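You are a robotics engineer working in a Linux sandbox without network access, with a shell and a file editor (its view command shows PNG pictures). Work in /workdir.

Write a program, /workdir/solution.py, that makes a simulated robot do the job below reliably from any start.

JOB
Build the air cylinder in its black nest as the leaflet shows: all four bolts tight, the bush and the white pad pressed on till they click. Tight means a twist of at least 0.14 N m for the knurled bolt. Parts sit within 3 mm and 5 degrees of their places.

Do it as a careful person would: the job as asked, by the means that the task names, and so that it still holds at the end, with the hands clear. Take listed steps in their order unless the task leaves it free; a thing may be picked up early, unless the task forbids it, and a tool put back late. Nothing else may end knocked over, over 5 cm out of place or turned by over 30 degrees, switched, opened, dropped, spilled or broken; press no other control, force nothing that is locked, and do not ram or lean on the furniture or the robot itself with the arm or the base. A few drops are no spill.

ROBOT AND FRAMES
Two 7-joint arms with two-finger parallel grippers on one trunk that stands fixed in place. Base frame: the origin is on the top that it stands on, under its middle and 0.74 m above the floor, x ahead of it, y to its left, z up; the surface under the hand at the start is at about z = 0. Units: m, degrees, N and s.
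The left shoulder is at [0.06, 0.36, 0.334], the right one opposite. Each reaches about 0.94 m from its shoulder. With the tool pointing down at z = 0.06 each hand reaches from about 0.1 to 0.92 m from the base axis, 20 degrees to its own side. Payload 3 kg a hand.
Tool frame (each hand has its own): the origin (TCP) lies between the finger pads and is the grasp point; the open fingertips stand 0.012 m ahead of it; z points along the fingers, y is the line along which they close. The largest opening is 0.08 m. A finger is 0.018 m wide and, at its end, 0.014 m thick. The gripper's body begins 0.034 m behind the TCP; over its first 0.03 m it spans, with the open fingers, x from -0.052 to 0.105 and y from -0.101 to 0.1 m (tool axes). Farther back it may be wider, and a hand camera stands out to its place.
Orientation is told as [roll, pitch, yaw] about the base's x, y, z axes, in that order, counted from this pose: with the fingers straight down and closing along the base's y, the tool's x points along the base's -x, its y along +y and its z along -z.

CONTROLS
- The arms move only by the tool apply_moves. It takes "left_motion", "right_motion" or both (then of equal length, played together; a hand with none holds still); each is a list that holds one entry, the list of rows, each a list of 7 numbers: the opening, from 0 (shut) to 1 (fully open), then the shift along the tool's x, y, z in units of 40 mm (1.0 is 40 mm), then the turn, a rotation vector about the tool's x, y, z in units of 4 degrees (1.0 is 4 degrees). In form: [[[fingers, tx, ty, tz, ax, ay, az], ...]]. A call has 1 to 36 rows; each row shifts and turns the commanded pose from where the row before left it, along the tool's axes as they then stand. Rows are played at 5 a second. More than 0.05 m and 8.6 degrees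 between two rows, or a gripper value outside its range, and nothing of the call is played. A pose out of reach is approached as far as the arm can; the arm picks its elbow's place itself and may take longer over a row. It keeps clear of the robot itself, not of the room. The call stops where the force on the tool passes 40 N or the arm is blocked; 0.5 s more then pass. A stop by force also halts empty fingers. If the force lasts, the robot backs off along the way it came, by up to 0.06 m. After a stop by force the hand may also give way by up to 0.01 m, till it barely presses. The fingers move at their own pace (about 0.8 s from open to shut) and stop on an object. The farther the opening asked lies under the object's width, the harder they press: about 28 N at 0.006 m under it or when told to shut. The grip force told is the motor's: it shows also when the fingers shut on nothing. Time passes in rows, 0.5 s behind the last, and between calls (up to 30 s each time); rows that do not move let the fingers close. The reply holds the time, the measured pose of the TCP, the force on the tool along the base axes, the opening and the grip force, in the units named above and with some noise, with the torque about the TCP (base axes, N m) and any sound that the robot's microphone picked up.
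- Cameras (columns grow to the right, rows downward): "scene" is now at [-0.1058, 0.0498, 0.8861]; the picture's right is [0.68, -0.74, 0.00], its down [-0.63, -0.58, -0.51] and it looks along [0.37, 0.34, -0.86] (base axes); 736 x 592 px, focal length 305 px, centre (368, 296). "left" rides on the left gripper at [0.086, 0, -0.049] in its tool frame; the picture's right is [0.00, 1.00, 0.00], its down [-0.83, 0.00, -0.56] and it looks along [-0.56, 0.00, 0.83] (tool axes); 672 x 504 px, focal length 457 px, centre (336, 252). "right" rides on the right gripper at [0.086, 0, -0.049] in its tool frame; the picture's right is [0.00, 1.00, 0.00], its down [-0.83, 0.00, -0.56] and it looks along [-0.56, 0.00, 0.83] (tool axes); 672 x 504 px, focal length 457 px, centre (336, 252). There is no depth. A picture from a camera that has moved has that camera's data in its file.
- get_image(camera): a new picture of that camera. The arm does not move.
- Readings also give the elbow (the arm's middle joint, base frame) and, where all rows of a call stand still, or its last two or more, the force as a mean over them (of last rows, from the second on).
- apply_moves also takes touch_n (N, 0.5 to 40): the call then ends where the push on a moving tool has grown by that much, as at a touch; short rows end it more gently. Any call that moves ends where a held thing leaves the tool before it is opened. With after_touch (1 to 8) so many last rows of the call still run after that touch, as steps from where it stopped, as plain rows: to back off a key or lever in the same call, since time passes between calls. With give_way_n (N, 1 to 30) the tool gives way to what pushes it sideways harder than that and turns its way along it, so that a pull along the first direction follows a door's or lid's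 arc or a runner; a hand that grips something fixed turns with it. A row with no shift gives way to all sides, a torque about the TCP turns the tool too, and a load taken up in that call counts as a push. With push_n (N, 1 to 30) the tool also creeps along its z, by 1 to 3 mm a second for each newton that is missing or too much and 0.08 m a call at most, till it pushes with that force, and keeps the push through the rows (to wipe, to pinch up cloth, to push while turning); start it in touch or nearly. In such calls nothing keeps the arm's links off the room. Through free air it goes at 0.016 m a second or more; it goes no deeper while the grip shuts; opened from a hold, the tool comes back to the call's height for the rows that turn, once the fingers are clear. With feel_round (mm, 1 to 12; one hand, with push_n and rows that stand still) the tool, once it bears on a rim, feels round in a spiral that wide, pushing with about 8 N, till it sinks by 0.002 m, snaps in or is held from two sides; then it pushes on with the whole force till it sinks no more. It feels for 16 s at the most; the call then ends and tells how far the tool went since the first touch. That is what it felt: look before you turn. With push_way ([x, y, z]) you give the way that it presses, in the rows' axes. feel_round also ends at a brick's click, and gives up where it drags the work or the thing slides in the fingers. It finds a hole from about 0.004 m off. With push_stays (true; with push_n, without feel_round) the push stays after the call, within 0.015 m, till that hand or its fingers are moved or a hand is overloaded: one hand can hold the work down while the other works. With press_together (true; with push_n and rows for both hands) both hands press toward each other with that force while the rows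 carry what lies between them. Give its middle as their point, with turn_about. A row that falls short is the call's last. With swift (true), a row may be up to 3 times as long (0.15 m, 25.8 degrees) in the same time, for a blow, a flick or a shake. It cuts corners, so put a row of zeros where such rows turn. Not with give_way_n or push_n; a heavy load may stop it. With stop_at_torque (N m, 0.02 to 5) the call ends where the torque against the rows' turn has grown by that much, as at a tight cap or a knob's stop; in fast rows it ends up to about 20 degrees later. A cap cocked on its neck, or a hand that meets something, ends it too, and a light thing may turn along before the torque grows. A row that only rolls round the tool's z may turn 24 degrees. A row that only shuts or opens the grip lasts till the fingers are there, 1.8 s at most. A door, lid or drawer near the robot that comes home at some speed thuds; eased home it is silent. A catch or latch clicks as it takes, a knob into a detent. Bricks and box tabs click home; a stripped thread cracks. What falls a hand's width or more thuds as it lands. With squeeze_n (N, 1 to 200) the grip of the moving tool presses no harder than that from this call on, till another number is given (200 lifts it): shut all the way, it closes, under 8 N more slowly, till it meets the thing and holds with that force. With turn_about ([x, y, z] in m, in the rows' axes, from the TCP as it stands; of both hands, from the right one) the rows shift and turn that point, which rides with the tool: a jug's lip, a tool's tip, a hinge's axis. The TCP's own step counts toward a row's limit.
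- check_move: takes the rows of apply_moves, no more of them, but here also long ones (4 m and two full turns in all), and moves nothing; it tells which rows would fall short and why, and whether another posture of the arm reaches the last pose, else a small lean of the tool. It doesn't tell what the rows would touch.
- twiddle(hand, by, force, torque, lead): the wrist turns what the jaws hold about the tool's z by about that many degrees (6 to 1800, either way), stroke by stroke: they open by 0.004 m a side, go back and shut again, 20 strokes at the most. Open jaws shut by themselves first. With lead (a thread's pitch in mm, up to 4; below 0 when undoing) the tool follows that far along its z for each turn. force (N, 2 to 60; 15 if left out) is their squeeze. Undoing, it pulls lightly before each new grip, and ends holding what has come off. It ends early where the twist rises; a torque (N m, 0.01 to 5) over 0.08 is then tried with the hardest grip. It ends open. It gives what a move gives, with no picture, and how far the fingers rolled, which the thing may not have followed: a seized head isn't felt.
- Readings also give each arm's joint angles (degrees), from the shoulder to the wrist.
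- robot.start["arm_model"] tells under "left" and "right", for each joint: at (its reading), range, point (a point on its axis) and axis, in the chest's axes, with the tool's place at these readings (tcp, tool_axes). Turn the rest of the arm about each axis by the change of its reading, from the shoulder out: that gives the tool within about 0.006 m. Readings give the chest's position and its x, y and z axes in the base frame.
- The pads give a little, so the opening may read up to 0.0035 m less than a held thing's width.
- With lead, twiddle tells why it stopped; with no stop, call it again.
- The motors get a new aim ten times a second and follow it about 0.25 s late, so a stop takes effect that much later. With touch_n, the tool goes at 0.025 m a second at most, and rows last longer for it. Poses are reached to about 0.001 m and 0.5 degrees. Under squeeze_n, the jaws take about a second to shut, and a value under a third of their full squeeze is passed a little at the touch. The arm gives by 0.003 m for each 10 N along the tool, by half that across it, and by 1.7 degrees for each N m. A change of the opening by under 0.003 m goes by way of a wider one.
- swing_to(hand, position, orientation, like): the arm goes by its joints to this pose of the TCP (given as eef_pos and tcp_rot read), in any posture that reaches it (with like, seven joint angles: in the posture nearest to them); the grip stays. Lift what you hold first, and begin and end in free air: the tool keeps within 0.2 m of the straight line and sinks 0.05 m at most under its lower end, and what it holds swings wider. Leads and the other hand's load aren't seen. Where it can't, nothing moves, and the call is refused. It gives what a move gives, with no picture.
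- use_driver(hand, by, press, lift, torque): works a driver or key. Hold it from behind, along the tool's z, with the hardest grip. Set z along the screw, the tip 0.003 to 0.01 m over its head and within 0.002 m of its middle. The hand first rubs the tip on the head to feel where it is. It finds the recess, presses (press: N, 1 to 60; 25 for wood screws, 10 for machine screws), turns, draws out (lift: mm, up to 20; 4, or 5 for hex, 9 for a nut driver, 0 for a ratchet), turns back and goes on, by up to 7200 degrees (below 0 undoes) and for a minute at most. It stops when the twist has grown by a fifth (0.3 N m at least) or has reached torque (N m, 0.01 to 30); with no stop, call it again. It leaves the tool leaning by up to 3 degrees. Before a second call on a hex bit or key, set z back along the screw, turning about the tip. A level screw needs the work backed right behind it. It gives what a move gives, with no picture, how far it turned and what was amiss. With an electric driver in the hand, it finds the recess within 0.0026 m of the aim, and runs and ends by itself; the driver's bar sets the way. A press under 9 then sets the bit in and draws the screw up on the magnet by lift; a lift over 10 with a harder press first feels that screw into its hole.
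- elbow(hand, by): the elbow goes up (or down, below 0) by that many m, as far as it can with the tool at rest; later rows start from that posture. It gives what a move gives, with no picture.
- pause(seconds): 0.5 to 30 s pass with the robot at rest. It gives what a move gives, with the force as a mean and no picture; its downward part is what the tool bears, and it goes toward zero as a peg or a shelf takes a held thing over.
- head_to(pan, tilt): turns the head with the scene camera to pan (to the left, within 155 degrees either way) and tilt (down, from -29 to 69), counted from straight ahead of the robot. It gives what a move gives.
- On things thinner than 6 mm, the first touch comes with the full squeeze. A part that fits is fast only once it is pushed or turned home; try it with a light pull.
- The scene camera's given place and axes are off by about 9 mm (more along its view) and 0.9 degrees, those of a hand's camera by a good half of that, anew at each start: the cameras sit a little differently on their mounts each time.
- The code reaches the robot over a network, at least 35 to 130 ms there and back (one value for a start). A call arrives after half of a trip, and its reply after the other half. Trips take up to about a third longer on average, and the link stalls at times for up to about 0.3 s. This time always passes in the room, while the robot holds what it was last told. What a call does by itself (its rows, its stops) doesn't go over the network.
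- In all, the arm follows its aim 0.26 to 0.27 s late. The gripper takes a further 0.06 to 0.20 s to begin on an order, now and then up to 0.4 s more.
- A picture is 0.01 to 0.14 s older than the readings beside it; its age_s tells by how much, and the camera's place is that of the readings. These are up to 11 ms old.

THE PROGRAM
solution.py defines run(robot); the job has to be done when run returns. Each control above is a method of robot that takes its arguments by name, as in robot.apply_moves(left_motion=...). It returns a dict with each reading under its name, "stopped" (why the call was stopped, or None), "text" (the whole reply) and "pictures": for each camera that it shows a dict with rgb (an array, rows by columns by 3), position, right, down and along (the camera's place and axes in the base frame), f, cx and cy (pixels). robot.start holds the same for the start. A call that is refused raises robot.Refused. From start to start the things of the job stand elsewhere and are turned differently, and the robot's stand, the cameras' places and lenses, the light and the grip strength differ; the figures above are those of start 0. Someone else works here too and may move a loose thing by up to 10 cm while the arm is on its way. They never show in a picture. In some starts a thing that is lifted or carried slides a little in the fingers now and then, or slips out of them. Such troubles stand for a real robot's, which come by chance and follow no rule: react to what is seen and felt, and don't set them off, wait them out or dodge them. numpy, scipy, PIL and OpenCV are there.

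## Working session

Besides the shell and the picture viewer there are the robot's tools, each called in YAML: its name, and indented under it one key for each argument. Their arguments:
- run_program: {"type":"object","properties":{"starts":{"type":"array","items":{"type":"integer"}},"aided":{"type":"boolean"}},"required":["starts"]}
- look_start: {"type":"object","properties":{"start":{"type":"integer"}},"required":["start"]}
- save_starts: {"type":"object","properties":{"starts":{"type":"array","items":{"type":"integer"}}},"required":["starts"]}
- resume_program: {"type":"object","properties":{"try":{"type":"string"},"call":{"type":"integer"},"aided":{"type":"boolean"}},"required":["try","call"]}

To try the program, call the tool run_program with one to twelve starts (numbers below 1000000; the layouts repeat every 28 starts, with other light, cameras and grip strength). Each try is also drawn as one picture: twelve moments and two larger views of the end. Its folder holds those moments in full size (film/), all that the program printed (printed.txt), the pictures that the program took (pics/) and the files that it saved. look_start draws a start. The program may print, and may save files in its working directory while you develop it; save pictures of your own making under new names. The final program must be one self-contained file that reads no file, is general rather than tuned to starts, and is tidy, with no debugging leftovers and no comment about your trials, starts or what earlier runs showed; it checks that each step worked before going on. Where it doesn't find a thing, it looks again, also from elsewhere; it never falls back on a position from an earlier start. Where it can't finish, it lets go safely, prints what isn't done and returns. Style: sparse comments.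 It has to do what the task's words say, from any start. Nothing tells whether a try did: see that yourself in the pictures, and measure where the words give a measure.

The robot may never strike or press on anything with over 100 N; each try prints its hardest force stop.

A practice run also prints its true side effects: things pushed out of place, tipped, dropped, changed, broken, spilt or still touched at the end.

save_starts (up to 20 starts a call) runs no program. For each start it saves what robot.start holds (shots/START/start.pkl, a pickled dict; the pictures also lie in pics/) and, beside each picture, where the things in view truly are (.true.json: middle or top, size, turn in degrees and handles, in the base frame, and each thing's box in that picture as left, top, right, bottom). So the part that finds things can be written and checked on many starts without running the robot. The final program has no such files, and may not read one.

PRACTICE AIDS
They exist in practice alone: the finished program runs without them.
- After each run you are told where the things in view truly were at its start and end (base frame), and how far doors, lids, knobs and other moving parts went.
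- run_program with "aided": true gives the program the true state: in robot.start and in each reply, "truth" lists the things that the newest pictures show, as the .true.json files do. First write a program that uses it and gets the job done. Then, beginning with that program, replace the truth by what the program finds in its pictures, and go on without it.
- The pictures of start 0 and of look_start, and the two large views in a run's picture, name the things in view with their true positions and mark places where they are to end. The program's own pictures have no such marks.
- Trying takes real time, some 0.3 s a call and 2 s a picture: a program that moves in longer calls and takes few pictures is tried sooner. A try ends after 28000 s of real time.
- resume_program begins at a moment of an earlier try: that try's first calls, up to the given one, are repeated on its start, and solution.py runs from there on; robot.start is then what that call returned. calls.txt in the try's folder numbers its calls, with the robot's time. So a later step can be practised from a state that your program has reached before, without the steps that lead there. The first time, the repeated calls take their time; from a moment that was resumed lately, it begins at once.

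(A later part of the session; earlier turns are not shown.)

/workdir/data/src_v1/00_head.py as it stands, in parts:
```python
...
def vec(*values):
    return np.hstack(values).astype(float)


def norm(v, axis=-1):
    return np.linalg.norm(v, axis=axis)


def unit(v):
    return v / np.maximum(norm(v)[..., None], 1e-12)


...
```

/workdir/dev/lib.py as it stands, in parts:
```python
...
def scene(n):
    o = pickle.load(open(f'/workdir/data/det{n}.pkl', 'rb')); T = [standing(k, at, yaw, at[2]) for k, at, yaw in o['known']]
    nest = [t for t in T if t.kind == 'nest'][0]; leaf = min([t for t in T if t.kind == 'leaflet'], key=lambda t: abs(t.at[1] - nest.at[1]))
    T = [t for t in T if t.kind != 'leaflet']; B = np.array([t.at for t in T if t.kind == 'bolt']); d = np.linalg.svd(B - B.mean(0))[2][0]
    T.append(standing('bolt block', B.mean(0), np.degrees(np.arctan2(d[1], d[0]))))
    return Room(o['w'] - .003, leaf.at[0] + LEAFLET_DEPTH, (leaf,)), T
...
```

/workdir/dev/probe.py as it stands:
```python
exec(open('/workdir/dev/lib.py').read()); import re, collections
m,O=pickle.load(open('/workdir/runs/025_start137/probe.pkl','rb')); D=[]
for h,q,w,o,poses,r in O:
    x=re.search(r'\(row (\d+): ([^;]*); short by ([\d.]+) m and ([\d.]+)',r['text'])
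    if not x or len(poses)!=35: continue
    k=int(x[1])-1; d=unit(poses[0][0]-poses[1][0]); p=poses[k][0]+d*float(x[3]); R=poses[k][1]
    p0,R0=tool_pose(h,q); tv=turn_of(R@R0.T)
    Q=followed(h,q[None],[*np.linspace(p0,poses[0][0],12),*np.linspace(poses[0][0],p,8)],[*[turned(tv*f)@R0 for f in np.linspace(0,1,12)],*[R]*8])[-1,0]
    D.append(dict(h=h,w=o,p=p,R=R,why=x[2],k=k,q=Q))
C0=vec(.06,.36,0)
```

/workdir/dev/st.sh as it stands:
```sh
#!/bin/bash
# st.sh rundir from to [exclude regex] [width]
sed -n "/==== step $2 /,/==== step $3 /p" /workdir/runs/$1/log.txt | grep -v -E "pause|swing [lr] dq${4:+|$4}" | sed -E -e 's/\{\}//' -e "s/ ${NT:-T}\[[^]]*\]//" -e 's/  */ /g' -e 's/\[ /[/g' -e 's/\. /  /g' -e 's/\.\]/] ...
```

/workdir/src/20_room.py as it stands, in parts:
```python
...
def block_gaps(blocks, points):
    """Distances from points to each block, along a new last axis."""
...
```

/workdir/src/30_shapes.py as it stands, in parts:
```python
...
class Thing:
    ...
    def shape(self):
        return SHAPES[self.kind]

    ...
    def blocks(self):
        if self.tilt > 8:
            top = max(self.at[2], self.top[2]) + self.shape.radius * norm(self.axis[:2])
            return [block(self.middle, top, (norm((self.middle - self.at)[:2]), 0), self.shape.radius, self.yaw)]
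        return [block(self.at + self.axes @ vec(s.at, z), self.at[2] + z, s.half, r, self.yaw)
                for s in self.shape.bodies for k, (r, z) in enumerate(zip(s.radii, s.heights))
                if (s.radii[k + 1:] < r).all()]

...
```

View /workdir/start0/pics/000_scene.png

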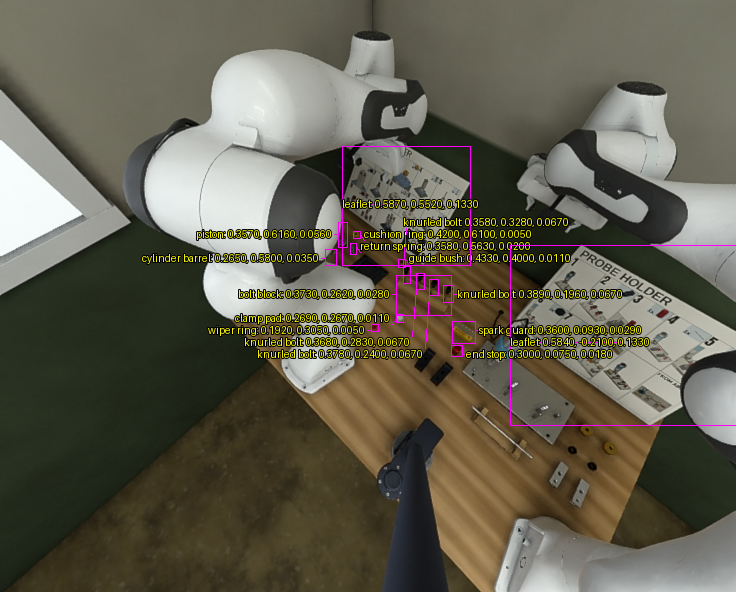

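```bash
cd /workdir; cat > /tmp/a.py <<'E'
exec(open('/workdir/dev/lib.py').read())
C0=vec(.06,.36,0)
for n in range(28):
    base,T=scene(n)
    for t in T:
        d=(t.at-C0)[:2]; r=norm(d)
        if r-t.size<.118 and t.kind not in('nest','bolt block'):
            out=t.at+unit(vec(d,0))*np.linspace(0,.03,4)[:,None]
            g=[(round(block_gaps(o.blocks(),out).min()*1000-t.shape.radius*1000),o.kind) for o in T if o is not t]
            print(n,t.kind,round(r*1000),'dir',round(np.degrees(np.arctan2(d[1],d[0]))),'size',round(t.size*1000),'gap on 30mm out',min(g))
E
python /tmp/a.py; dev/st.sh 015_start136 2 3 "err" 170 | head -20; dev/st.sh 024_start152 1 2 "" 170 | head -30
```

```text
2 rear head 155 dir -31 size 46 gap on 30mm out (8, 'wiper ring')
4 bush 123 dir 31 size 16 gap on 30mm out (78, 'cushion ring')
6 barrel 143 dir 16 size 40 gap on 30mm out (24, 'spring')
9 front head 142 dir -79 size 42 gap on 30mm out (92, 'cushion ring')
10 cushion ring 128 dir 60 size 14 gap on 30mm out (100, 'magnet ring')
11 cushion ring 113 dir 20 size 14 gap on 30mm out (32, 'barrel')
11 barrel 148 dir 46 size 40 gap on 30mm out (35, 'cushion ring')
12 cushion ring 109 dir 8 size 14 gap on 30mm out (11, 'magnet ring')
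12 piston 175 dir -59 size 58 gap on 30mm out (85, 'pad')
13 magnet ring 112 dir 43 size 15 gap on 30mm out (71, 'spring')
14 magnet ring 116 dir -12 size 15 gap on 30mm out (58, 'front head')
16 magnet ring 132 dir 70 size 15 gap on 30mm out (91, 'barrel')
16 barrel 141 dir 17 size 40 gap on 30mm out (33, 'spring')
17 spring 130 dir 0 size 22 gap on 30mm out (41, 'piston')
19 piston 150 dir -44 size 58 gap on 30mm out (26, 'nest')
24 rear head 161 dir -17 size 46 gap on 30mm out (-5, 'nest')
24 barrel 114 dir 74 size 40 gap on 30mm out (53, 'magnet ring')
25 rear head 161 dir 12 size 46 gap on 30mm out (40, 'nest')
==== step 1 cushion ring after call 128 real 380 cpu 23
>> take stance cushion ring right rise 23 [177.6 395 15.9] [0 -24 165] q[46 77 52 64 -32 57 -80] cost 9.2 held [1 21 11.6]
144 swing_to REFUSED it found no way there; nothing moved [46 77 52 64 -32 57 -80]
146 swing_to REFUSED it found no way there; nothing moved [46 77 52 64 -32 57 -80]
148 swing_to REFUSED it found no way there; nothing moved [46 77 52 64 -32 57 -80]
 149 apply r o80 d[-13.9 2.8 25.4] -> [189.9 393.4 48.1] [0.2 -22.8 163.8] F[0.1 0.3 -1.9] w80.1 
 err [12.3 -1.6 9.2] [-0.5 -1.1 -1.1]
!! TROUBLE in take the right arm was stopped on its way
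>> take stance cushion ring right rise 23 [177.6 395 15.9] [0 -24 165] q[46 77 52 64 -32 57 -80] cost 9.2 held [1 21 11.6]
150 swing_to REFUSED it found no way there; nothing moved [46 77 52 64 -32 57 -80]
151 swing_to REFUSED it found no way there; nothing moved [46 76 51 64 -32 57 -80]
152 swing_to REFUSED it found no way there; nothing moved [46 76 51 64 -31 57 -80]
 153 apply r o80 d[-2.4 0.4 3.6] -> [189.9 393.4 48.2] [0.2 -22.8 163.8] F[0.9 -0.2 0.2] w80.1 
 err [3.6 -0.6 2.5] [-0.1 -0.3 -0.3]
154 swing_to REFUSED it found no way there; nothing moved [46 76 51 64 -32 57 -80]
 155 apply r o80 d[-1.8 0.5 3.3] -> [189.9 393.4 48.2] [0.2 -22.8 163.8] F[-0.5 0.5 0.7] w80.1 
 err [6.5 -1 4.8] [-0.2 -0.6 -0.6]
156 swing_to REFUSED it found no way there; nothing moved [46 77 52 64 -32 57 -80]
157 swing_to REFUSED it found no way there; nothing moved [46 76 51 64 -32 57 -80]
 158 apply r o80 -> [189.9 393.4 48.2] [0.2 -22.8 163.8] F[-1 0.1 1] w80.1 
 err [6.5 -1 4.8] [-0.2 -0.6 -0.6]
159 swing_to REFUSED it found no way there; nothing moved [46 77 52 64 -32 57 -80]
 160 apply r o80 d[-3.5 0.9 6.4] -> [189.9 393.4 48.2] [0.2 -22.8 163.8] F[-0.6 0.3 0.4] w80.1 
 err [12.3 -1.6 9.3] [-0.5 -1.1 -1.1]
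!! TROUBLE in take the right arm was stopped on its way
>> take stance cushion ring right rise 23 [177.6 395 15.9] [0 -24 165] q[46 77 52 64 -32 57 -80] cost 9.2 held [1 21 11.6]
161 swing_to REFUSED it found no way there; nothing moved [46 77 52 64 -32 57 -80]
162 swing_to REFUSED it found no way there; nothing moved [46 76 51 64 -32 57 -80]
163 swing_to REFUSED it found no way there; nothing moved [46 76 51 64 -31 57 -80]
 164 apply r o80 d[-2.4 0.4 3.7] -> [189.9 393.4 48.2] [0.2 -22.8 163.8] F[-0.9 -0.4 0.8] w80.1 
```

```bash
cd /workdir; for r in 009_start24 012_start24 015_start136 014_start118 020_start118 013_start131 015_start128 024_start156; do echo "== $r"; grep -E "==== step|>> take|TROUBLE" runs/$r/log.txt | cut -c1-150 | head -9; done; dev/st.sh 024_start149 6 7 "" 170 | head -24
```

```text
== 009_start24
== 012_start24
== 015_start136
== 014_start118
== 020_start118
==== step 0 rear head after call 74 real 89 cpu 16
>> take stance rear head left rise 70 [239.4 530.4  25.7] [  0.   18.  -62.2] q[  45.   29.  -82.  157. -145.  -20.   49.] cost 2.9
!! TROUBLE in take the left arm was stopped on its way
>> take stance rear head left rise 70 [239.4 530.4  25.7] [  0.   18.  -62.2] q[  45.   29.  -82.  157. -145.  -20.   49.] cost 2.9
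==== step 1 cushion ring after call 134 real 195 cpu 21
>> take stance cushion ring left rise 70 [210.2 462.4  16.6] [   0.    -6.  -142.5] q[  19.   12.  -63.  162. -151.  -21.  -35.] cost 4.5
==== step 2 barrel after call 181 real 260 cpu 26
>> take stance barrel right rise 70 [198.6 398.4  62.1] [  0.  -30.  172.5] q[ 53.  66.  38.  56.  -5.  69. -98.] cost 1.2
==== step 3 piston after call 232 real 350 cpu 31
== 013_start131
== 015_start128
== 024_start156
==== step 0 rear head after call 76 real 168 cpu 16
>> take stance rear head left rise 70 [388.  429.1  25.3] [  0.   12.  -93.7] q[  98.   56.  -80.  161.   80.   45. -149.] cost 2.2 held [-1.5  0.  13
==== step 1 cushion ring after call 133 real 397 cpu 22
>> take stance cushion ring left rise 23 [239.9 507.9  16.7] [  0.   0. 105.] q[ 33.  15. -47. 171.  94.  11.  -2.] cost 4.9 held [ 0.   0.  11.8]
==== step 2 barrel after call 173 real 526 cpu 38
>> take stance barrel right rise 70 [195.7 400.7  62. ] [  0.  -24.  172.5] q[ 46.  74.  59.  56. -34.  71. -86.] cost 2.7 held [10.6  0.  24.8]
==== step 3 piston after call 222 real 653 cpu 45
>> take stance piston right rise 70 [445.6 261.4 100. ] [   0.    0. -135.] q[  59.   42.   -0.   80.    0.   58. -167.] cost 0.1 held [ 0.  0. 44.]
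==== step 4 magnet ring after call 258 real 753 cpu 47
==== step 6 front head after call 461 real 1359 cpu 63
>> take stance front head right rise 70 [86.8 220 23.7] [0 -18 77.4] q[55 29 27 127 -58 15 55] cost 2.7 held [2.2 0 12.7]
fit locate [474] front head [89.1 224.9 0] yaw 77.5 moved [1.9 3.1 0] c 0.47 TRUE [88 222 11] z[0.0, 0.022] yaw -13.0 tilt 0
 475 apply r o70 d[-3.3 -1.1 1.1] -> [88.7 222.8 92.8] [0.1 -17.9 77.2] F[-0.5 0.6 -0.5] w70.1 
 err [0 -0.3 -0.9] [-0.1 0.1 -0.2]
 476 apply r touch_n: 4.0 o70 d[14.2 0 43.7] -> [88.8 222.7 92.8] [0.1 -17.9 77.2] F[-0.2 -0.2 -0.4] w70.1 
 err [0.1 -0.4 45.1] [-0.1 0.1 -0.2]
fit locate [478] front head [88.7 224.7 0] yaw 77.5 moved [-0.4 -0.2 0] c 0.47 TRUE [88 222 11] z[0.0, 0.022] yaw -13.0 tilt 0
 479 apply r o70 d[0.3 0.3 -0.1] -> [88.4 222.4 93] [0.1 -17.9 77.2] F[0.2 -0.2 -0.6] w70.1 
 err [0.1 -0.5 45.3] [-0.1 0.1 -0.3]
 480 apply r touch_n: 4.0 o70 d[7.4 0 22.8] -> [88.3 222.5 93] [0.1 -17.9 77.2] F[0.2 -0.3 -0.1] w70.1 
 err [0 -0.4 69.3] [-0.1 0.1 -0.3]
 481 apply r o0 -> [88.3 222.4 92.9] [0.1 -17.9 77.3] F[0.1 -0.2 -0.3] w0.0 
!! TROUBLE in take the fingers did not get the front head
 482 apply r o8 -> [88.4 222.4 92.9] [0.1 -17.9 77.3] F[0.5 -0.7 0] w8.0 
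 483 apply r o8 d[-21.6 0 -66.6] -> [88.8 222.8 157.9] [0.1 -17.9 77.3] F[-0.2 0.1 -0.1] w8.0 
 err [0.5 -0.1 64.2] [-0.1 0.1 -0.2]
 484 apply r o80 -> [88.8 222.9 157.9] [0.1 -17.9 77.3] F[0.1 1 -0.5] w80.0 
fit _search2 [489, 502, 507] front head [87.3 221.5 0] yaw -102.6 moved [-0.7 -0.5 0] c 0.55 TRUE [88 222 11] z[0.0, 0.022] yaw -13.0 tilt 0
fit _search2 [489, 502, 507] front head [87.3 221.5 0] yaw 167.4 moved [-0.7 -0.5 0] c 0.55 TRUE [88 222 11] z[0.0, 0.022] yaw -13.0 tilt 0
fit _search2 [489, 502, 507] front head [87.3 221.5 0] yaw -12.6 moved [-0.7 -0.5 0] c 0.55 TRUE [88 222 11] z[0.0, 0.022] yaw -13.0 tilt 0
fit _search2 [489, 502, 507] front head [87.3 221.5 0] yaw 77.4 moved [-0.7 -0.5 0] c 0.55 TRUE [88 222 11] z[0.0, 0.022] yaw -13.0 tilt 0
fit _search2 [489, 502, 507] front head [86.9 221.6 0] yaw -89.6 moved [-1.1 -0.4 0] c 0.31 TRUE [88 222 11] z[0.0, 0.022] yaw -13.0 tilt 0
fit _search2 [489, 502, 507] front head [86.9 221.6 0] yaw 0.4 moved [-1.1 -0.4 0] c 0.31 TRUE [88 222 11] z[0.0, 0.022] yaw -13.0 tilt 0
```

```bash
cd /workdir; dev/st.sh 024_start149 6 7 "fit _s" 150 | sed -n 20,62p; echo; grep -n ">> hook" runs/024_start148/log.txt | head -2 | cut -c1-200;  grep -A22 -m1 ">> hook" runs/024_start148/log.txt | grep -v pause | sed -E 's/ T\[.*//; s/  */ /g' | cut -c1-150
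```

```text
>> take stance front head right rise 70 [86.9 219.7 23.7] [0 -18 77.4] q[55 29 27 127 -58 15 55] cost 2.7 held [2.2 0 12.7]
fit locate [520] front head [89 224.6 0] yaw 77.5 moved [1.6 3 0] c 0.49 TRUE [88 222 11] z[0.0, 0.022] yaw -13.0 tilt 0
 521 apply r o70 d[-3.1 -0.9 1] -> [88.5 222.5 93.9] [0.1 -17.9 77.2] F[0.1 -0.7 0.2] w69.9 
 err [-0.1 -0.3 0.2] [-0.1 0.1 -0.3]
 522 apply r touch_n: 4.0 o70 d[14.2 0 43.7] -> [88.6 222.5 93.9] [0.1 -17.9 77.2] F[0.3 0.3 0.4] w69.9 
 err [0 -0.3 46.2] [-0.1 0.1 -0.3]
fit locate [524] front head [88.9 224.6 0] yaw 77.5 moved [-0.1 0 0] c 0.47 TRUE [88 222 11] z[0.0, 0.022] yaw -13.0 tilt 0
 525 apply r o70 d[0 0.1 0] -> [88.6 222.5 93.9] [0.1 -17.9 77.2] F[0.1 0.2 -0.6] w69.9 
 err [0.1 -0.3 46.2] [-0.1 0.1 -0.3]
 526 apply r touch_n: 4.0 o70 d[7.4 0 22.8] -> [88.5 222.5 93.9] [0.1 -17.9 77.2] F[-1.3 -0.2 0.2] w69.9 
 err [0 -0.3 70.2] [-0.1 0.1 -0.3]
 527 apply r o0 -> [88.6 222.5 93.8] [0.1 -17.9 77.6] F[-0.5 0.2 -0.2] w0.0 
!! TROUBLE in take the fingers did not get the front head
 528 apply r o8 -> [88.6 222.5 93.8] [0.1 -17.9 77.6] F[-0.6 0 0.2] w7.8 
 529 apply r o8 d[-21.6 0 -66.6] -> [89 222.6 160.2] [0.1 -17.9 77.6] F[0.1 0.7 -0.9] w7.8 
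 err [0.5 -0.2 66.5] [-0.1 0.1 0.1]
 530 apply r o80 -> [89 222.6 160.3] [0.1 -17.9 77.6] F[0.2 -0.1 0] w79.5 
>> TRUTH SEARCH front head [87.3 221.6 0] yaw -12.5 tilt 0.0 from [88.9 224.6 11] {name: front head, centre: [0.088, 0.222, 0.011], size: [0.058, 0.05
>> take stance front head right rise 70 [86.9 219.8 23.7] [0 -18 77.5] q[55 29 27 127 -58 15 55] cost 2.7 held [2.2 0 12.7]
fit locate [566] front head [88.9 224.7 0] yaw -12.5 moved [1.6 3.2 0] c 0.46 TRUE [88 222 11] z[0.0, 0.022] yaw -13.0 tilt 0
 567 apply r o70 d[-3.3 -0.9 1.1] -> [88.6 222.3 93.1] [-0.1 -18.3 77.5] F[0.2 0.1 0.5] w69.5 
 err [0.1 -0.6 -0.6] [0.3 -0.2 -0.1]
 568 apply r touch_n: 4.0 o70 d[14.2 0 43.7] -> [88.7 222.3 93.1] [-0.1 -18.3 77.5] F[-0.3 0.3 0.6] w69.5 
 err [0.2 -0.6 45.4] [0.3 -0.2 -0.1]
fit locate [570] front head [88.7 224.6 0] yaw -12.5 moved [-0.2 -0.1 0] c 0.48 TRUE [88 222 11] z[0.0, 0.022] yaw -13.0 tilt 0
 571 apply r o70 d[0.1 0.2 0] -> [88.7 222.3 93.1] [-0.1 -18.3 77.5] F[-0.1 0.5 0] w69.5 
 err [0.4 -0.5 45.4] [0.3 -0.2 0]
 572 apply r touch_n: 4.0 o70 d[7.4 0 22.8] -> [88.7 222.3 93.1] [-0.1 -18.3 77.5] F[-0.2 -0.2 0.7] w69.5 
 err [0.4 -0.5 69.4] [0.3 -0.2 0]
 573 apply r o0 -> [88.7 222.3 93.1] [-0.1 -18.3 77.5] F[0.1 -0.1 -0.6] w0.0 
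!! TROUBLE in take the fingers did not get the front head
 574 apply r o8 -> [88.7 222.3 93.1] [-0.1 -18.3 77.5] F[-1.3 0 -0.2] w8.3 
 575 apply r o8 d[-21.6 0 -66.6] -> [89.3 222.8 160.7] [-0.1 -18.3 77.4] F[0.6 0.5 0.6] w8.3 
 err [1 0 67] [0.3 -0.2 -0.1]
 576 apply r o80 -> [89 222.8 160.3] [-0.1 -18.3 77.4] F[0.3 0.4 -0.7] w80.0 
>> TRUTH SEARCH front head [87.4 221.7 0] yaw 77.4 tilt 0.0 from [88.7 224.6 11] {name: front head, centre: [0.088, 0.222, 0.011], size: [0.058, 0.058
>> take stance front head right rise 70 [87 219.8 23.7] [0 -18 77.4] q[55 29 27 127 -58 15 55] cost 2.7 held [2.2 0 12.7]
fit locate [612] front head [89 224.7 0] yaw 77.5 moved [1.6 3 0] c 0.45 TRUE [88 222 11] z[0.0, 0.022] yaw -13.0 tilt 0
 613 apply r o70 d[-3.2 -0.9 1] -> [88.7 222.9 93.8] [0.1 -18.1 77.6] F[-0.6 0.6 -0.1] w70.1 
 err [0.1 0 0.1] [0.1 0.1 0.1]
 614 apply r touch_n: 4.0 o70 d[14.2 0 43.7] -> [88.7 222.9 93.8] [0.1 -18.1 77.6] F[-0.4 -0.6 -0.5] w70.1 
 err [0.1 0 46.1] [0.1 0.1 0.1]
fit locate [616] front head [88.8 224.5 0] yaw 77.5 moved [-0.2 -0.1 0] c 0.46 TRUE [88 222 11] z[0.0, 0.022] yaw -13.0 tilt 0

127:>> hook stance bolt right rise 70 [195.5 444.1  98. ] [  0.  64. -45.] q[63. 54. 15. 74. 71. 47. 64.] cost 3.5 held [-23.    0.   56.6]
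212:>> hook stance bolt right rise 70 [195.5 443.9  98.2] [  0.  64. -45.] q[63. 54. 15. 74. 71. 47. 64.] cost 3.5 held [-23.    0.   56.6]
>> hook stance bolt right rise 70 [195.5 444.1 98. ] [ 0. 64. -45.] q[63. 54. 15. 74. 71. 47. 64.] cost 3.5 held [-23. 0. 56.6]
 127 185s swing r dq 3 -> [428.5 261.5 238.4] [20. 2. 41.8] F[-0.1 0.2 -0.3]
 128 187s swing r dq 3 -> [304.6 372.1 199.7] [33.7 28.6 11.7] F[0.1 0.4 0.3]
 129 188s swing r dq 2 -> [195.8 444.7 168.2] [ 0.1 63.9 -45. ] F[ 0.5 0.6 -1. ]
fit measure_held [131] bolt [139.9 501.7 77.1] yaw -135.1 lean [ 26. -26.7] moved [0. 0.1 0. ] c 0.44 TRUE [167. 474. 123.] z[0.07, 0.177] yaw -29.0 t
fit measure_held [131] bolt [139.6 502. 76.5] yaw -135.1 lean [ 26.1 -26.8] moved [-0.2 0.4 -0.6] c 0.45 TRUE [167. 474. 123.] z[0.07, 0.177] yaw -29.
fit measure_held [131] bolt [139.6 502. 76.5] yaw -135.1 lean [ 26.1 -26.8] moved [-0.3 0.4 -0.6] c 0.45 TRUE [167. 474. 123.] z[0.07, 0.177] yaw -29.
fit locate [131] cushion ring [141.5 498. 0. ] yaw -0.0 lean [0. 0.] moved [ 0.3 -0.4 0. ] c 0.48 TRUE [141. 498. 5.] z[0.0, 0.01] yaw -133.0 tilt 0
 132 190s apply r o0 d[ 0. -0. 0.] r[ 0.3 -0.8 0.1] -> [195.7 444.2 167.7] [ 0. 63.4 -45. ] F[-0.6 -0.2 -0.3]
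 err [ 0.2 0.1 -0.3] [ 0.3 -0. -0.2] foot [139.7 501. 76. ]
 133 192s apply r 'touch_n': 3.0 o0 d[-44.9 0.2 22.6] r[0. 0. 0.] -> [195.4 444.1 150.1] [ 0.1 63.4 -45. ] F[-1. -0.1 0.2]
 err [-0.1 0. 32.3] [ 0.3 -0.1 -0.3] foot [139.5 501. 58.4]
fit measure_held [135] bolt [139.6 500.7 58.2] yaw -135.2 lean [ 25.8 -26.4] moved [-0. 0. -0.1] c 0.45 TRUE [167. 473. 105.] z[0.052, 0.158] yaw -29.
fit measure_held [135] bolt [139.4 501. 57.5] yaw -135.2 lean [ 25.9 -26.5] moved [-0.3 0.3 -0.7] c 0.46 TRUE [167. 473. 105.] z[0.052, 0.158] yaw -29
fit measure_held [135] bolt [139.4 501.1 57.5] yaw -135.2 lean [ 25.9 -26.5] moved [-0.3 0.3 -0.8] c 0.46 TRUE [167. 473. 105.] z[0.052, 0.158] yaw -2
fit locate [135] cushion ring [141.1 498.1 0. ] yaw -0.0 lean [0. 0.] moved [-0.4 0.1 0. ] c 0.45 TRUE [141. 498. 5.] z[0.0, 0.01] yaw -133.0 tilt 0
 136 194s apply r o0 d[ 0.2 -0.2 0.3] r[ 0. -0. 0.] -> [195.3 444.1 150.1] [ 0.1 63.4 -45. ] F[ 0. 0.4 -0.8]
 err [ 0.2 -0.1 32.3] [ 0.3 -0.1 -0.3] foot [139.4 501.1 58.3]
 137 195s apply r 'touch_n': 3.0 o0 d[-17.8 0.1 9. ] r[0. 0. 0.] -> [195.3 444.1 150.1] [ 0.1 63.4 -45. ] F[-0.2 -0.3 -0.2]
 err [ 0.2 -0.1 52.2] [ 0.3 -0.1 -0.3] foot [139.4 501.1 58.3]
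 138 199s apply r 'touch_n': 5.0 o0 d[-44.9 8.3 -89. ] r[0. 0. 0.] -> [271.4 379.8 149.6] [ -0.7 63.2 -45.5] F[ 0. 0.5 -0.4]
 err [-0.3 -0.2 51.7] [-0. 0. -0.1] foot [215.1 435.9 57.6]
 139 200s apply r o0 d[ 62.6 -0.3 -31.6] r[0. 0. 0.] -> [271.7 380.1 219.2] [ -0.8 63.1 -45.6] F[ 0. 1.4 -0.6]
```

```bash
cd /workdir; for r in 140 145 147 148 149 152 153 156 158 160 162 166; do echo "== $r"; awk '/^>> /{s=$0} /apply/{p=$0} /err \[/{l=$0; gsub(/[\[\]]/," ",l); split(l,a," "); e=sqrt(a[2]^2+a[3]^2+a[4]^2); if(e>3 && p!~/stopped/ && p!~/push_n/ && s!=last){last=s; print substr(s,1,150); sub(/ F\[.*w/," w",p); print p; print $0}}' runs/024_start$r/log.txt | sed -E 's/  */ /g' | head -6 | cut -c1-170; done; python - <<'E'
exec(open('/workdir/dev/probe.py').read())
print(collections.Counter(d['why'] for d in D))
E
```

```text
== 140
== 145
>> put rear head stance rear head right rise 45 [329.5 264.8 32. ] [ 0. 0. -179.9] q[ 66. 42. 1. 96. -1. 42. -113.] cost 1.8 held 
 164 211s apply r o66 d[ -0.2 0.2 -44.6] r[0. 0. 0.] -> [330.6 263.6 72. ] [ 0. -0.2 -179.7] w66.0 q[ 64 43 2 96 -2 42 -112] 
 err [ 0.6 -1.9 -5. ] [ 0.3 -0.1 -0. ]
>> press cushion ring
 260 330s apply r o0 d[ -0.3 0.2 -39.4] r[0. 0. 0.] -> [329.1 264. 79.1] [ 0.5 -0.2 -127.5] w0.0 q[ 68 42 -1 96 1 43 -166] 
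 err [ 0.4 -0.6 -4.6] [ 0. -0.3 -0. ]
== 147
>> put barrel stance barrel left rise 41 [330.5 465.6 87.7] [ 0. -18. -134.7] q[ -26. -11. 3. 164. 10. 44. -167.] cost 1.2 held [ 8. 
 196 251s apply l o46 d[-12.9 0.1 -40.1] r[0. 0. 0.] -> [329.9 466.4 125.8] [ 0. -17.9 -134.6] w45.6 q[ -26 -10 2 164 10 43 -167] 
 err [-0.8 0.3 -2.9] [0.1 0.1 0.1]
>> put piston stance piston left rise 99 [330.1 465.5 133.3] [ 0. -12. -149.9] q[ -22. -32. -1. 163. 2. 60. -173.] cost 1.6 held [ 9.4 
 234 303s apply l o18 d[-20.6 0.2 -97. ] r[0. 0. 0.] -> [328.6 465.3 229.8] [ 0. -11.9 -149.9] w17.8 q[ -19 -32 -4 164 0 60 -172] 
 err [-2.4 -0.7 -2.5] [0.2 0. 0. ]
== 148
>> put rear head stance rear head right rise 45 [330.3 219.3 38.6] [-0. 12. 90.] q[ 66. 40. 0. 96. -6. 55. -20.] cost 1.2 held [ 0. 0. 19.]
 109 136s apply r o66 d[ 9.4 0. -44.6] r[0. 0. 0.] -> [329.5 219.8 80.1] [ 0.1 11.9 90.2] w66.0 q[ 64 40 3 96 -8 55 -19] 
 err [-0.8 -0.2 -3.5] [-0.1 0.1 -0. ]
>> hook stance bolt right rise 70 [195.5 444.1 98. ] [ 0. 64. -45.] q[63. 54. 15. 74. 71. 47. 64.] cost 3.5 held [-23. 0. 56.6]
 133 192s apply r 'touch_n': 3.0 o0 d[-44.9 0.2 22.6] r[0. 0. 0.] -> [195.4 444.1 150.1] [ 0.1 63.4 -45. ] w16.9 q[62 56 17 73 69 46 64] 
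 err [-0.1 0. 32.3] [ 0.3 -0.1 -0.3] foot [139.5 501. 58.4]
== 149
>> put rear head stance rear head right rise 45 [329.3 265.2 39. ] [ 0. 0. 90.] q[ 66. 41. 0. 96. -0. 43. -23.] cost 0.7 held [ 0. 0. 19.]
 142 184s apply r o66 d[ -0.3 0. -45. ] r[0. 0. 0.] -> [330.2 267.6 79.2] [ 0. -0.3 89.7] w65.9 q[ 66 42 1 95 0 42 -23] 
 err [ 0. -0.8 -4.8] [-0.1 -0. -0.5]
>> press cushion ring
 184 236s apply r o0 d[ -0.3 0.1 -39.5] r[0. 0. 0.] -> [331.8 266.1 80.9] [ 0.4 -0.4 22.4] w0.0 q[64 42 3 96 -3 42 46] 
 err [-1.8 -0.4 -2.8] [0.2 0.1 0.1]
== 152
>> put rear head stance rear head left rise 45 [330.9 264.9 33.3] [ 0. -12. -179.9] q[ 12. -2. 7. 168. 10. 25. -170.] cost 3.3 held [
 125 162s apply l o66 d[ -9.5 -0.3 -43.4] r[0. 0. 0.] -> [330.4 266.1 74.1] [ 0. -12.1 179.6] w66.0 q[ 22 -1 -3 168 9 24 -170] 
 err [-0.9 0.8 -4.2] [-0.4 -0.2 -0.6]
>> take stance cushion ring right rise 23 [177.6 395. 15.9] [ 0. -24. 165.] q[ 46. 77. 52. 64. -32. 57. -80.] cost 9.2 held [ 1. 21. 11.6]
 149 218s apply r o80 d[-13.9 2.8 25.4] r[-0.3 -1.9 -2.2] -> [189.9 393.4 48.1] [ 0.2 -22.8 163.8] w80.1 q[ 46 75 50 64 -31 57 -80] 
 err [12.3 -1.6 9.2] [-0.5 -1.1 -1.1]
== 153
>> put rear head stance rear head right rise 45 [327.6 264. 34. ] [ 0. 24. -180.] q[ 86. 42. -17. 102. -22. 32. -89.] cost 1.5 held [-3.5 0. 
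 95 124s apply r o66 d[ 18.3 -0.1 -41.8] r[0. 0. 0.] -> [328.3 265.3 74.1] [ -0.2 23.6 -179.8] w66.0 q[ 83 42 -15 102 -24 32 -88] 
 err [ 0.5 -0.1 -4.9] [0.1 0. 0.1]
>> put barrel stance barrel left rise 41 [330.7 265.2 88. ] [ 0. 24. -22.5] q[ 16. -7. 3. 160. -1. 51. -2.] cost 1.1 held [-10.6 0. 24.
 219 287s apply l o46 d[ 16.7 -0. -37.9] r[0. 0. 0.] -> [331.6 264.1 126. ] [ -0.1 23.6 -22.4] w45.5 q[ 15 -7 5 160 0 50 -2] 
 err [-0.5 -0.1 -3. ] [-0.1 -0.1 0.1]
== 156
>> put rear head stance rear head left rise 45 [330.7 265.2 33.3] [-0. 12. -0.] q[ 13. -2. 6. 168. 10. 25. 10.] cost 1.9 held [-1.5 0. 13.3]
 130 167s apply l o66 d[ 9.6 -0. -45.1] r[0. 0. 0.] -> [331. 266.7 75.1] [-0.2 11.8 -0.1] w65.7 q[ 11 -1 8 168 10 24 9] 
 err [-0.2 2.1 -3.2] [-0.2 -0.3 -0.1]
>> take stance barrel right rise 70 [195.7 400.7 62. ] [ 0. -24. 172.5] q[ 46. 74. 59. 56. -34. 71. -86.] cost 2.7 held [10.6 0. 24.8]
 198 265s apply r o50 d[-0. -0. 0.] r[0. 0. 0.] -> [196.5 398.9 98.4] [ -0.1 -23.9 172.6] w50.2 q[ 47 76 56 57 -33 68 -88] 
 err [ 0.6 -1.7 2.4] [ 0.1 -0.1 0.1]
== 158
>> put barrel stance barrel right rise 41 [330.3 314.7 86. ] [ 0. 0. 23.] q[67. 45. 2. 82. -1. 53. 46.] cost 0.2 held [ 0. 0. 25.]
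 254 377s apply r o45 d[ 0. 0.3 -41. ] r[0. 0. 0.] -> [330.4 315.5 121.3] [ 0.5 0. 23. ] w45.3 q[66 46 3 82 -2 52 46] 
 err [-0.2 -0.1 -5.7] [0.1 0. 0. ]
== 160
>> put rear head stance rear head left rise 45 [329.4 464.7 32. ] [0. 0. 0.1] q[ 93. 82. -80. 167. 98. 80. -74.] cost 2.7 held [ 0. 0. 12.]
 104 134s apply l o66 d[ -0.1 -0.1 -45.2] r[0. 0. 0.] -> [330.7 464.9 73.5] [0. 0.1 0.1] w66.0 q[ 92 78 -79 167 97 76 -74] 
 err [-0.4 -0.6 -3.5] [ 0.2 0.2 -0.2]
>> put piston stance piston left rise 99 [330. 464.6 133.3] [ 0. -12. -150.] q[ -22. -32. -0. 163. 2. 60. -173.] cost 1.6 held [ 9.4 0. 
 237 302s apply l o18 d[-21.1 -0.2 -96.2] r[0. 0. 0.] -> [330.7 465.4 228.3] [ -0.2 -12.1 -149.8] w17.5 q[ -19 -31 -3 163 0 60 -172] 
 err [-0.8 0.3 -4. ] [ 0.2 -0.2 0.1]
== 162
== 166
>> put rear head stance rear head right rise 45 [330.2 213.2 38.9] [ 0. -6. 90.] q[ 63. 33. 1. 112. 4. 29. -29.] cost 1.3 held [-0. 0. 19.]
 142 200s apply r o66 d[ -4.9 -0.2 -45.2] r[0. 0. 0.] -> [329. 213.4 77.8] [ 0. -6.2 90.4] w66.1 q[ 60 34 5 113 0 28 -27] 
 err [-1.1 -0.7 -6.1] [-0. 0.2 -0. ]
>> press cushion ring
 177 237s apply r o0 d[ -0.5 0.3 -39.2] r[0. 0. 0.] -> [328. 218. 80.9] [ 0.5 -0.6 97.6] w0.0 q[ 62 36 4 107 -2 37 -31] 
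 err [-1.4 -0.8 -2.8] [-0.1 -0. 0. ]
Counter({"the arm would meet the robot's body": 209, 'the arm would meet the other arm': 10, 'joint 4 at its end (1 is at the shoulder)': 2})
```

```bash
cd /workdir; for r in runs/02[0-4]_*; do awk -v r=$r '/^>> put/{s=$3" "$4; n++} /feel_round/{l=$0; sub(/^ */,"",l); split(l,a," "); t=p; sub(/.*-> /,"",t); sub(/ T\[.*/,"",t); u=l; sub(/.*-> /,"",u); sub(/ T\[.*/,"",u); print substr(r,6), s, a[1], t, "=>", u} /apply/{p=$0} END{if(n)print substr(r,6), n, "puts"}' $r/log.txt; done | sed -E 's/  */ /g; s/\[ /[/g' | cut -c1-170
```

```text
020_start112 rear head 114 [331.6 464.7 39.5] [-0.1 -0.1 0. ] F[-0.1 -0.3 -1.6] w57.7 q[-39 23 27 146 141 -17 -156] stopped in row 4 (left hand): the force on the tool ch
020_start112 barrel stance 202 [330. 466. 92.] [0. 17.8 22.9] F[0.9 -0.8 0. ] w37.4 q[-20 -2 -1 164 1 36 1] stopped in row 4 (left hand): the force on the tool changed by
020_start112 12 puts
020_start113 7 puts
020_start118 barrel stance 227 [329.4 365. 92. ] [-0.1 -30.5 52.5] F[-0.5 -0.8 0.1] w37.2 q[70 49 -3 91 -31 13 45] stopped in row 4 (right hand): the force on the tool ch
020_start118 12 puts
020_start121 14 puts
024_start140 rear head 145 [324.2 464.1 43.1] [0.5 -18.3 0.3] F[0.2 -0.7 -2.4] => [326.3 464.7 37.6] [0.1 -17. 0.5] F[-1.9 0.4 2.1]
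024_start140 rear head 163 [319.9 464.5 39.6] [0.7 -19.1 0.7] F[-0.1 0.6 -2.2] => [320.2 464.9 38.4] [0.2 -17.3 -0.5] F[0.3 -0.4 -2. ]
024_start140 rear head 167 [320.2 464.9 38.3] [0.1 -17.3 -0.5] F[0. 0.3 -1.8] => [319.9 465.6 38.4] [-0.1 -17.8 -0.5] F[0.7 -0.4 0.5]
024_start140 rear head 171 [319.8 465.6 38.4] [-0.2 -17.8 -0.4] F[-0.3 0.4 -1.7] => [321.2 464.6 38.3] [0.6 -17.8 0.2] F[0.3 0.3 0.3]
024_start140 rear head 175 [321.1 464.7 38.3] [0.6 -17.7 0.2] F[1. -0.5 -1.6] => [323.3 465.3 37.5] [-0.1 -18.4 -0.6] F[2.7 0.5 7. ]
024_start140 2 puts
024_start145 3 puts
024_start147 13 puts
024_start148 wiper ring 891 [332.1 215.7 149.9] [0. -0.1 89.8] F[-0.6 -0.8 1.2] => [329.9 215.9 134.2] [-0.2 -0.1 89.9] F[-0.1 0. 1. ]
024_start148 13 puts
024_start149 rear head 138 [330.2 268.3 46.3] [0.3 -0.5 90.4] F[0.2 0.3 -2. ] => [329.6 267.7 39.2] [0. -0.2 89.8] F[0.3 0.3 -1.7]
024_start149 barrel stance 249 [328.9 264.3 91.4] [-0.2 -12.5 -150.1] F[-0.2 0.3 -0.1] => [327. 264.7 87. ] [0.6 -12.5 -147.3] F[0.1 -2.7 8.1]
024_start149 piston stance 336 [322.6 261.5 198.9] [0. -31. -150.4] F[0. -0.2 1.4] => [324.3 260.9 198.4] [-0.5 -30.8 -151.3] F[0.1 1. 7. ]
024_start149 piston stance 340 [324.1 260.9 198.5] [-0.3 -30.6 -150.5] F[-1.2 -0.1 0.5] => [325.9 260.3 193.3] [0.2 -31.1 -151.3] F[1. 0.2 -0.8]
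024_start149 piston stance 344 [326.4 260.3 190.9] [0.1 -30.6 -150.5] F[1.4 1.7 -0.8] => [329.4 265.5 134.9] [0.7 -32.1 -150.9] F[0. -0.6 1. ]
024_start149 6 puts
024_start152 rear head 121 [331.8 264.8 42. ] [-0.3 -12.2 -179.8] F[0.2 0.6 -1.5] => [331.1 265.6 34.5] [0.1 -12.1 179.9] F[0.4 -0.4 -2.8]
024_start152 wiper ring 806 [330.7 264.1 150.3] [0. -0.2 89.9] F[0. -0.8 0.8] => [330.5 263.6 135.5] [0.4 0. 90.4] F[0.6 -0.3 1.4]
024_start152 13 puts
024_start153 wiper ring 870 [330. 261.6 158. ] [0.3 0.7 90.1] F[0.2 -0.7 1.3] => [329.8 264.4 158.4] [0.1 0.1 89. ] F[-2.3 -3.1 8.7]
024_start153 wiper ring 874 [329.9 263.7 157.7] [0.1 0.3 89.5] F[0.6 -0.4 0.1] => [329.7 264.7 135.2] [0.5 1. 90. ] F[0.5 0. 0.4]
024_start153 pad stance 910 [330.1 267.8 165. ] [0.1 -0.4 89.7] F[0.8 -1. 1.2] => [330. 265.6 153.5] [-0.1 -0.7 90.2] F[0.5 -0.4 0.7]
024_start153 12 puts
024_start156 4 puts
024_start158 2 puts
024_start160 pad stance 854 [330.6 464.6 165.5] [0. 11.6 7.5] F[0. 0.3 0.6] => [331.5 464.7 156.4] [0. 11.8 7.4] F[-0.5 0. 1.1]
024_start160 14 puts
024_start166 rear head 138 [329.8 213.7 46.2] [-0.2 -6.1 90.6] F[-0.3 -0.4 -1.4] => [330. 213.8 38.4] [0. -6.1 90.3] F[0.1 -1. -1.3]
024_start166 front head 401 [328.9 219.3 121.7] [-0.3 29.9 89.8] F[0. 0.4 -1.2] => [330.3 220.8 121. ] [0.3 29.8 90.8] F[-1.3 -0.4 6. ]
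024_start166 bolt 1 849 [352.8 236. 221.2] [0.8 0.6 60.1] F[0.2 -0.4 3.6] => [352.1 240.7 209.1] [0.8 0.3 60. ] F[0.5 0. 1.5]
024_start166 17 puts
```

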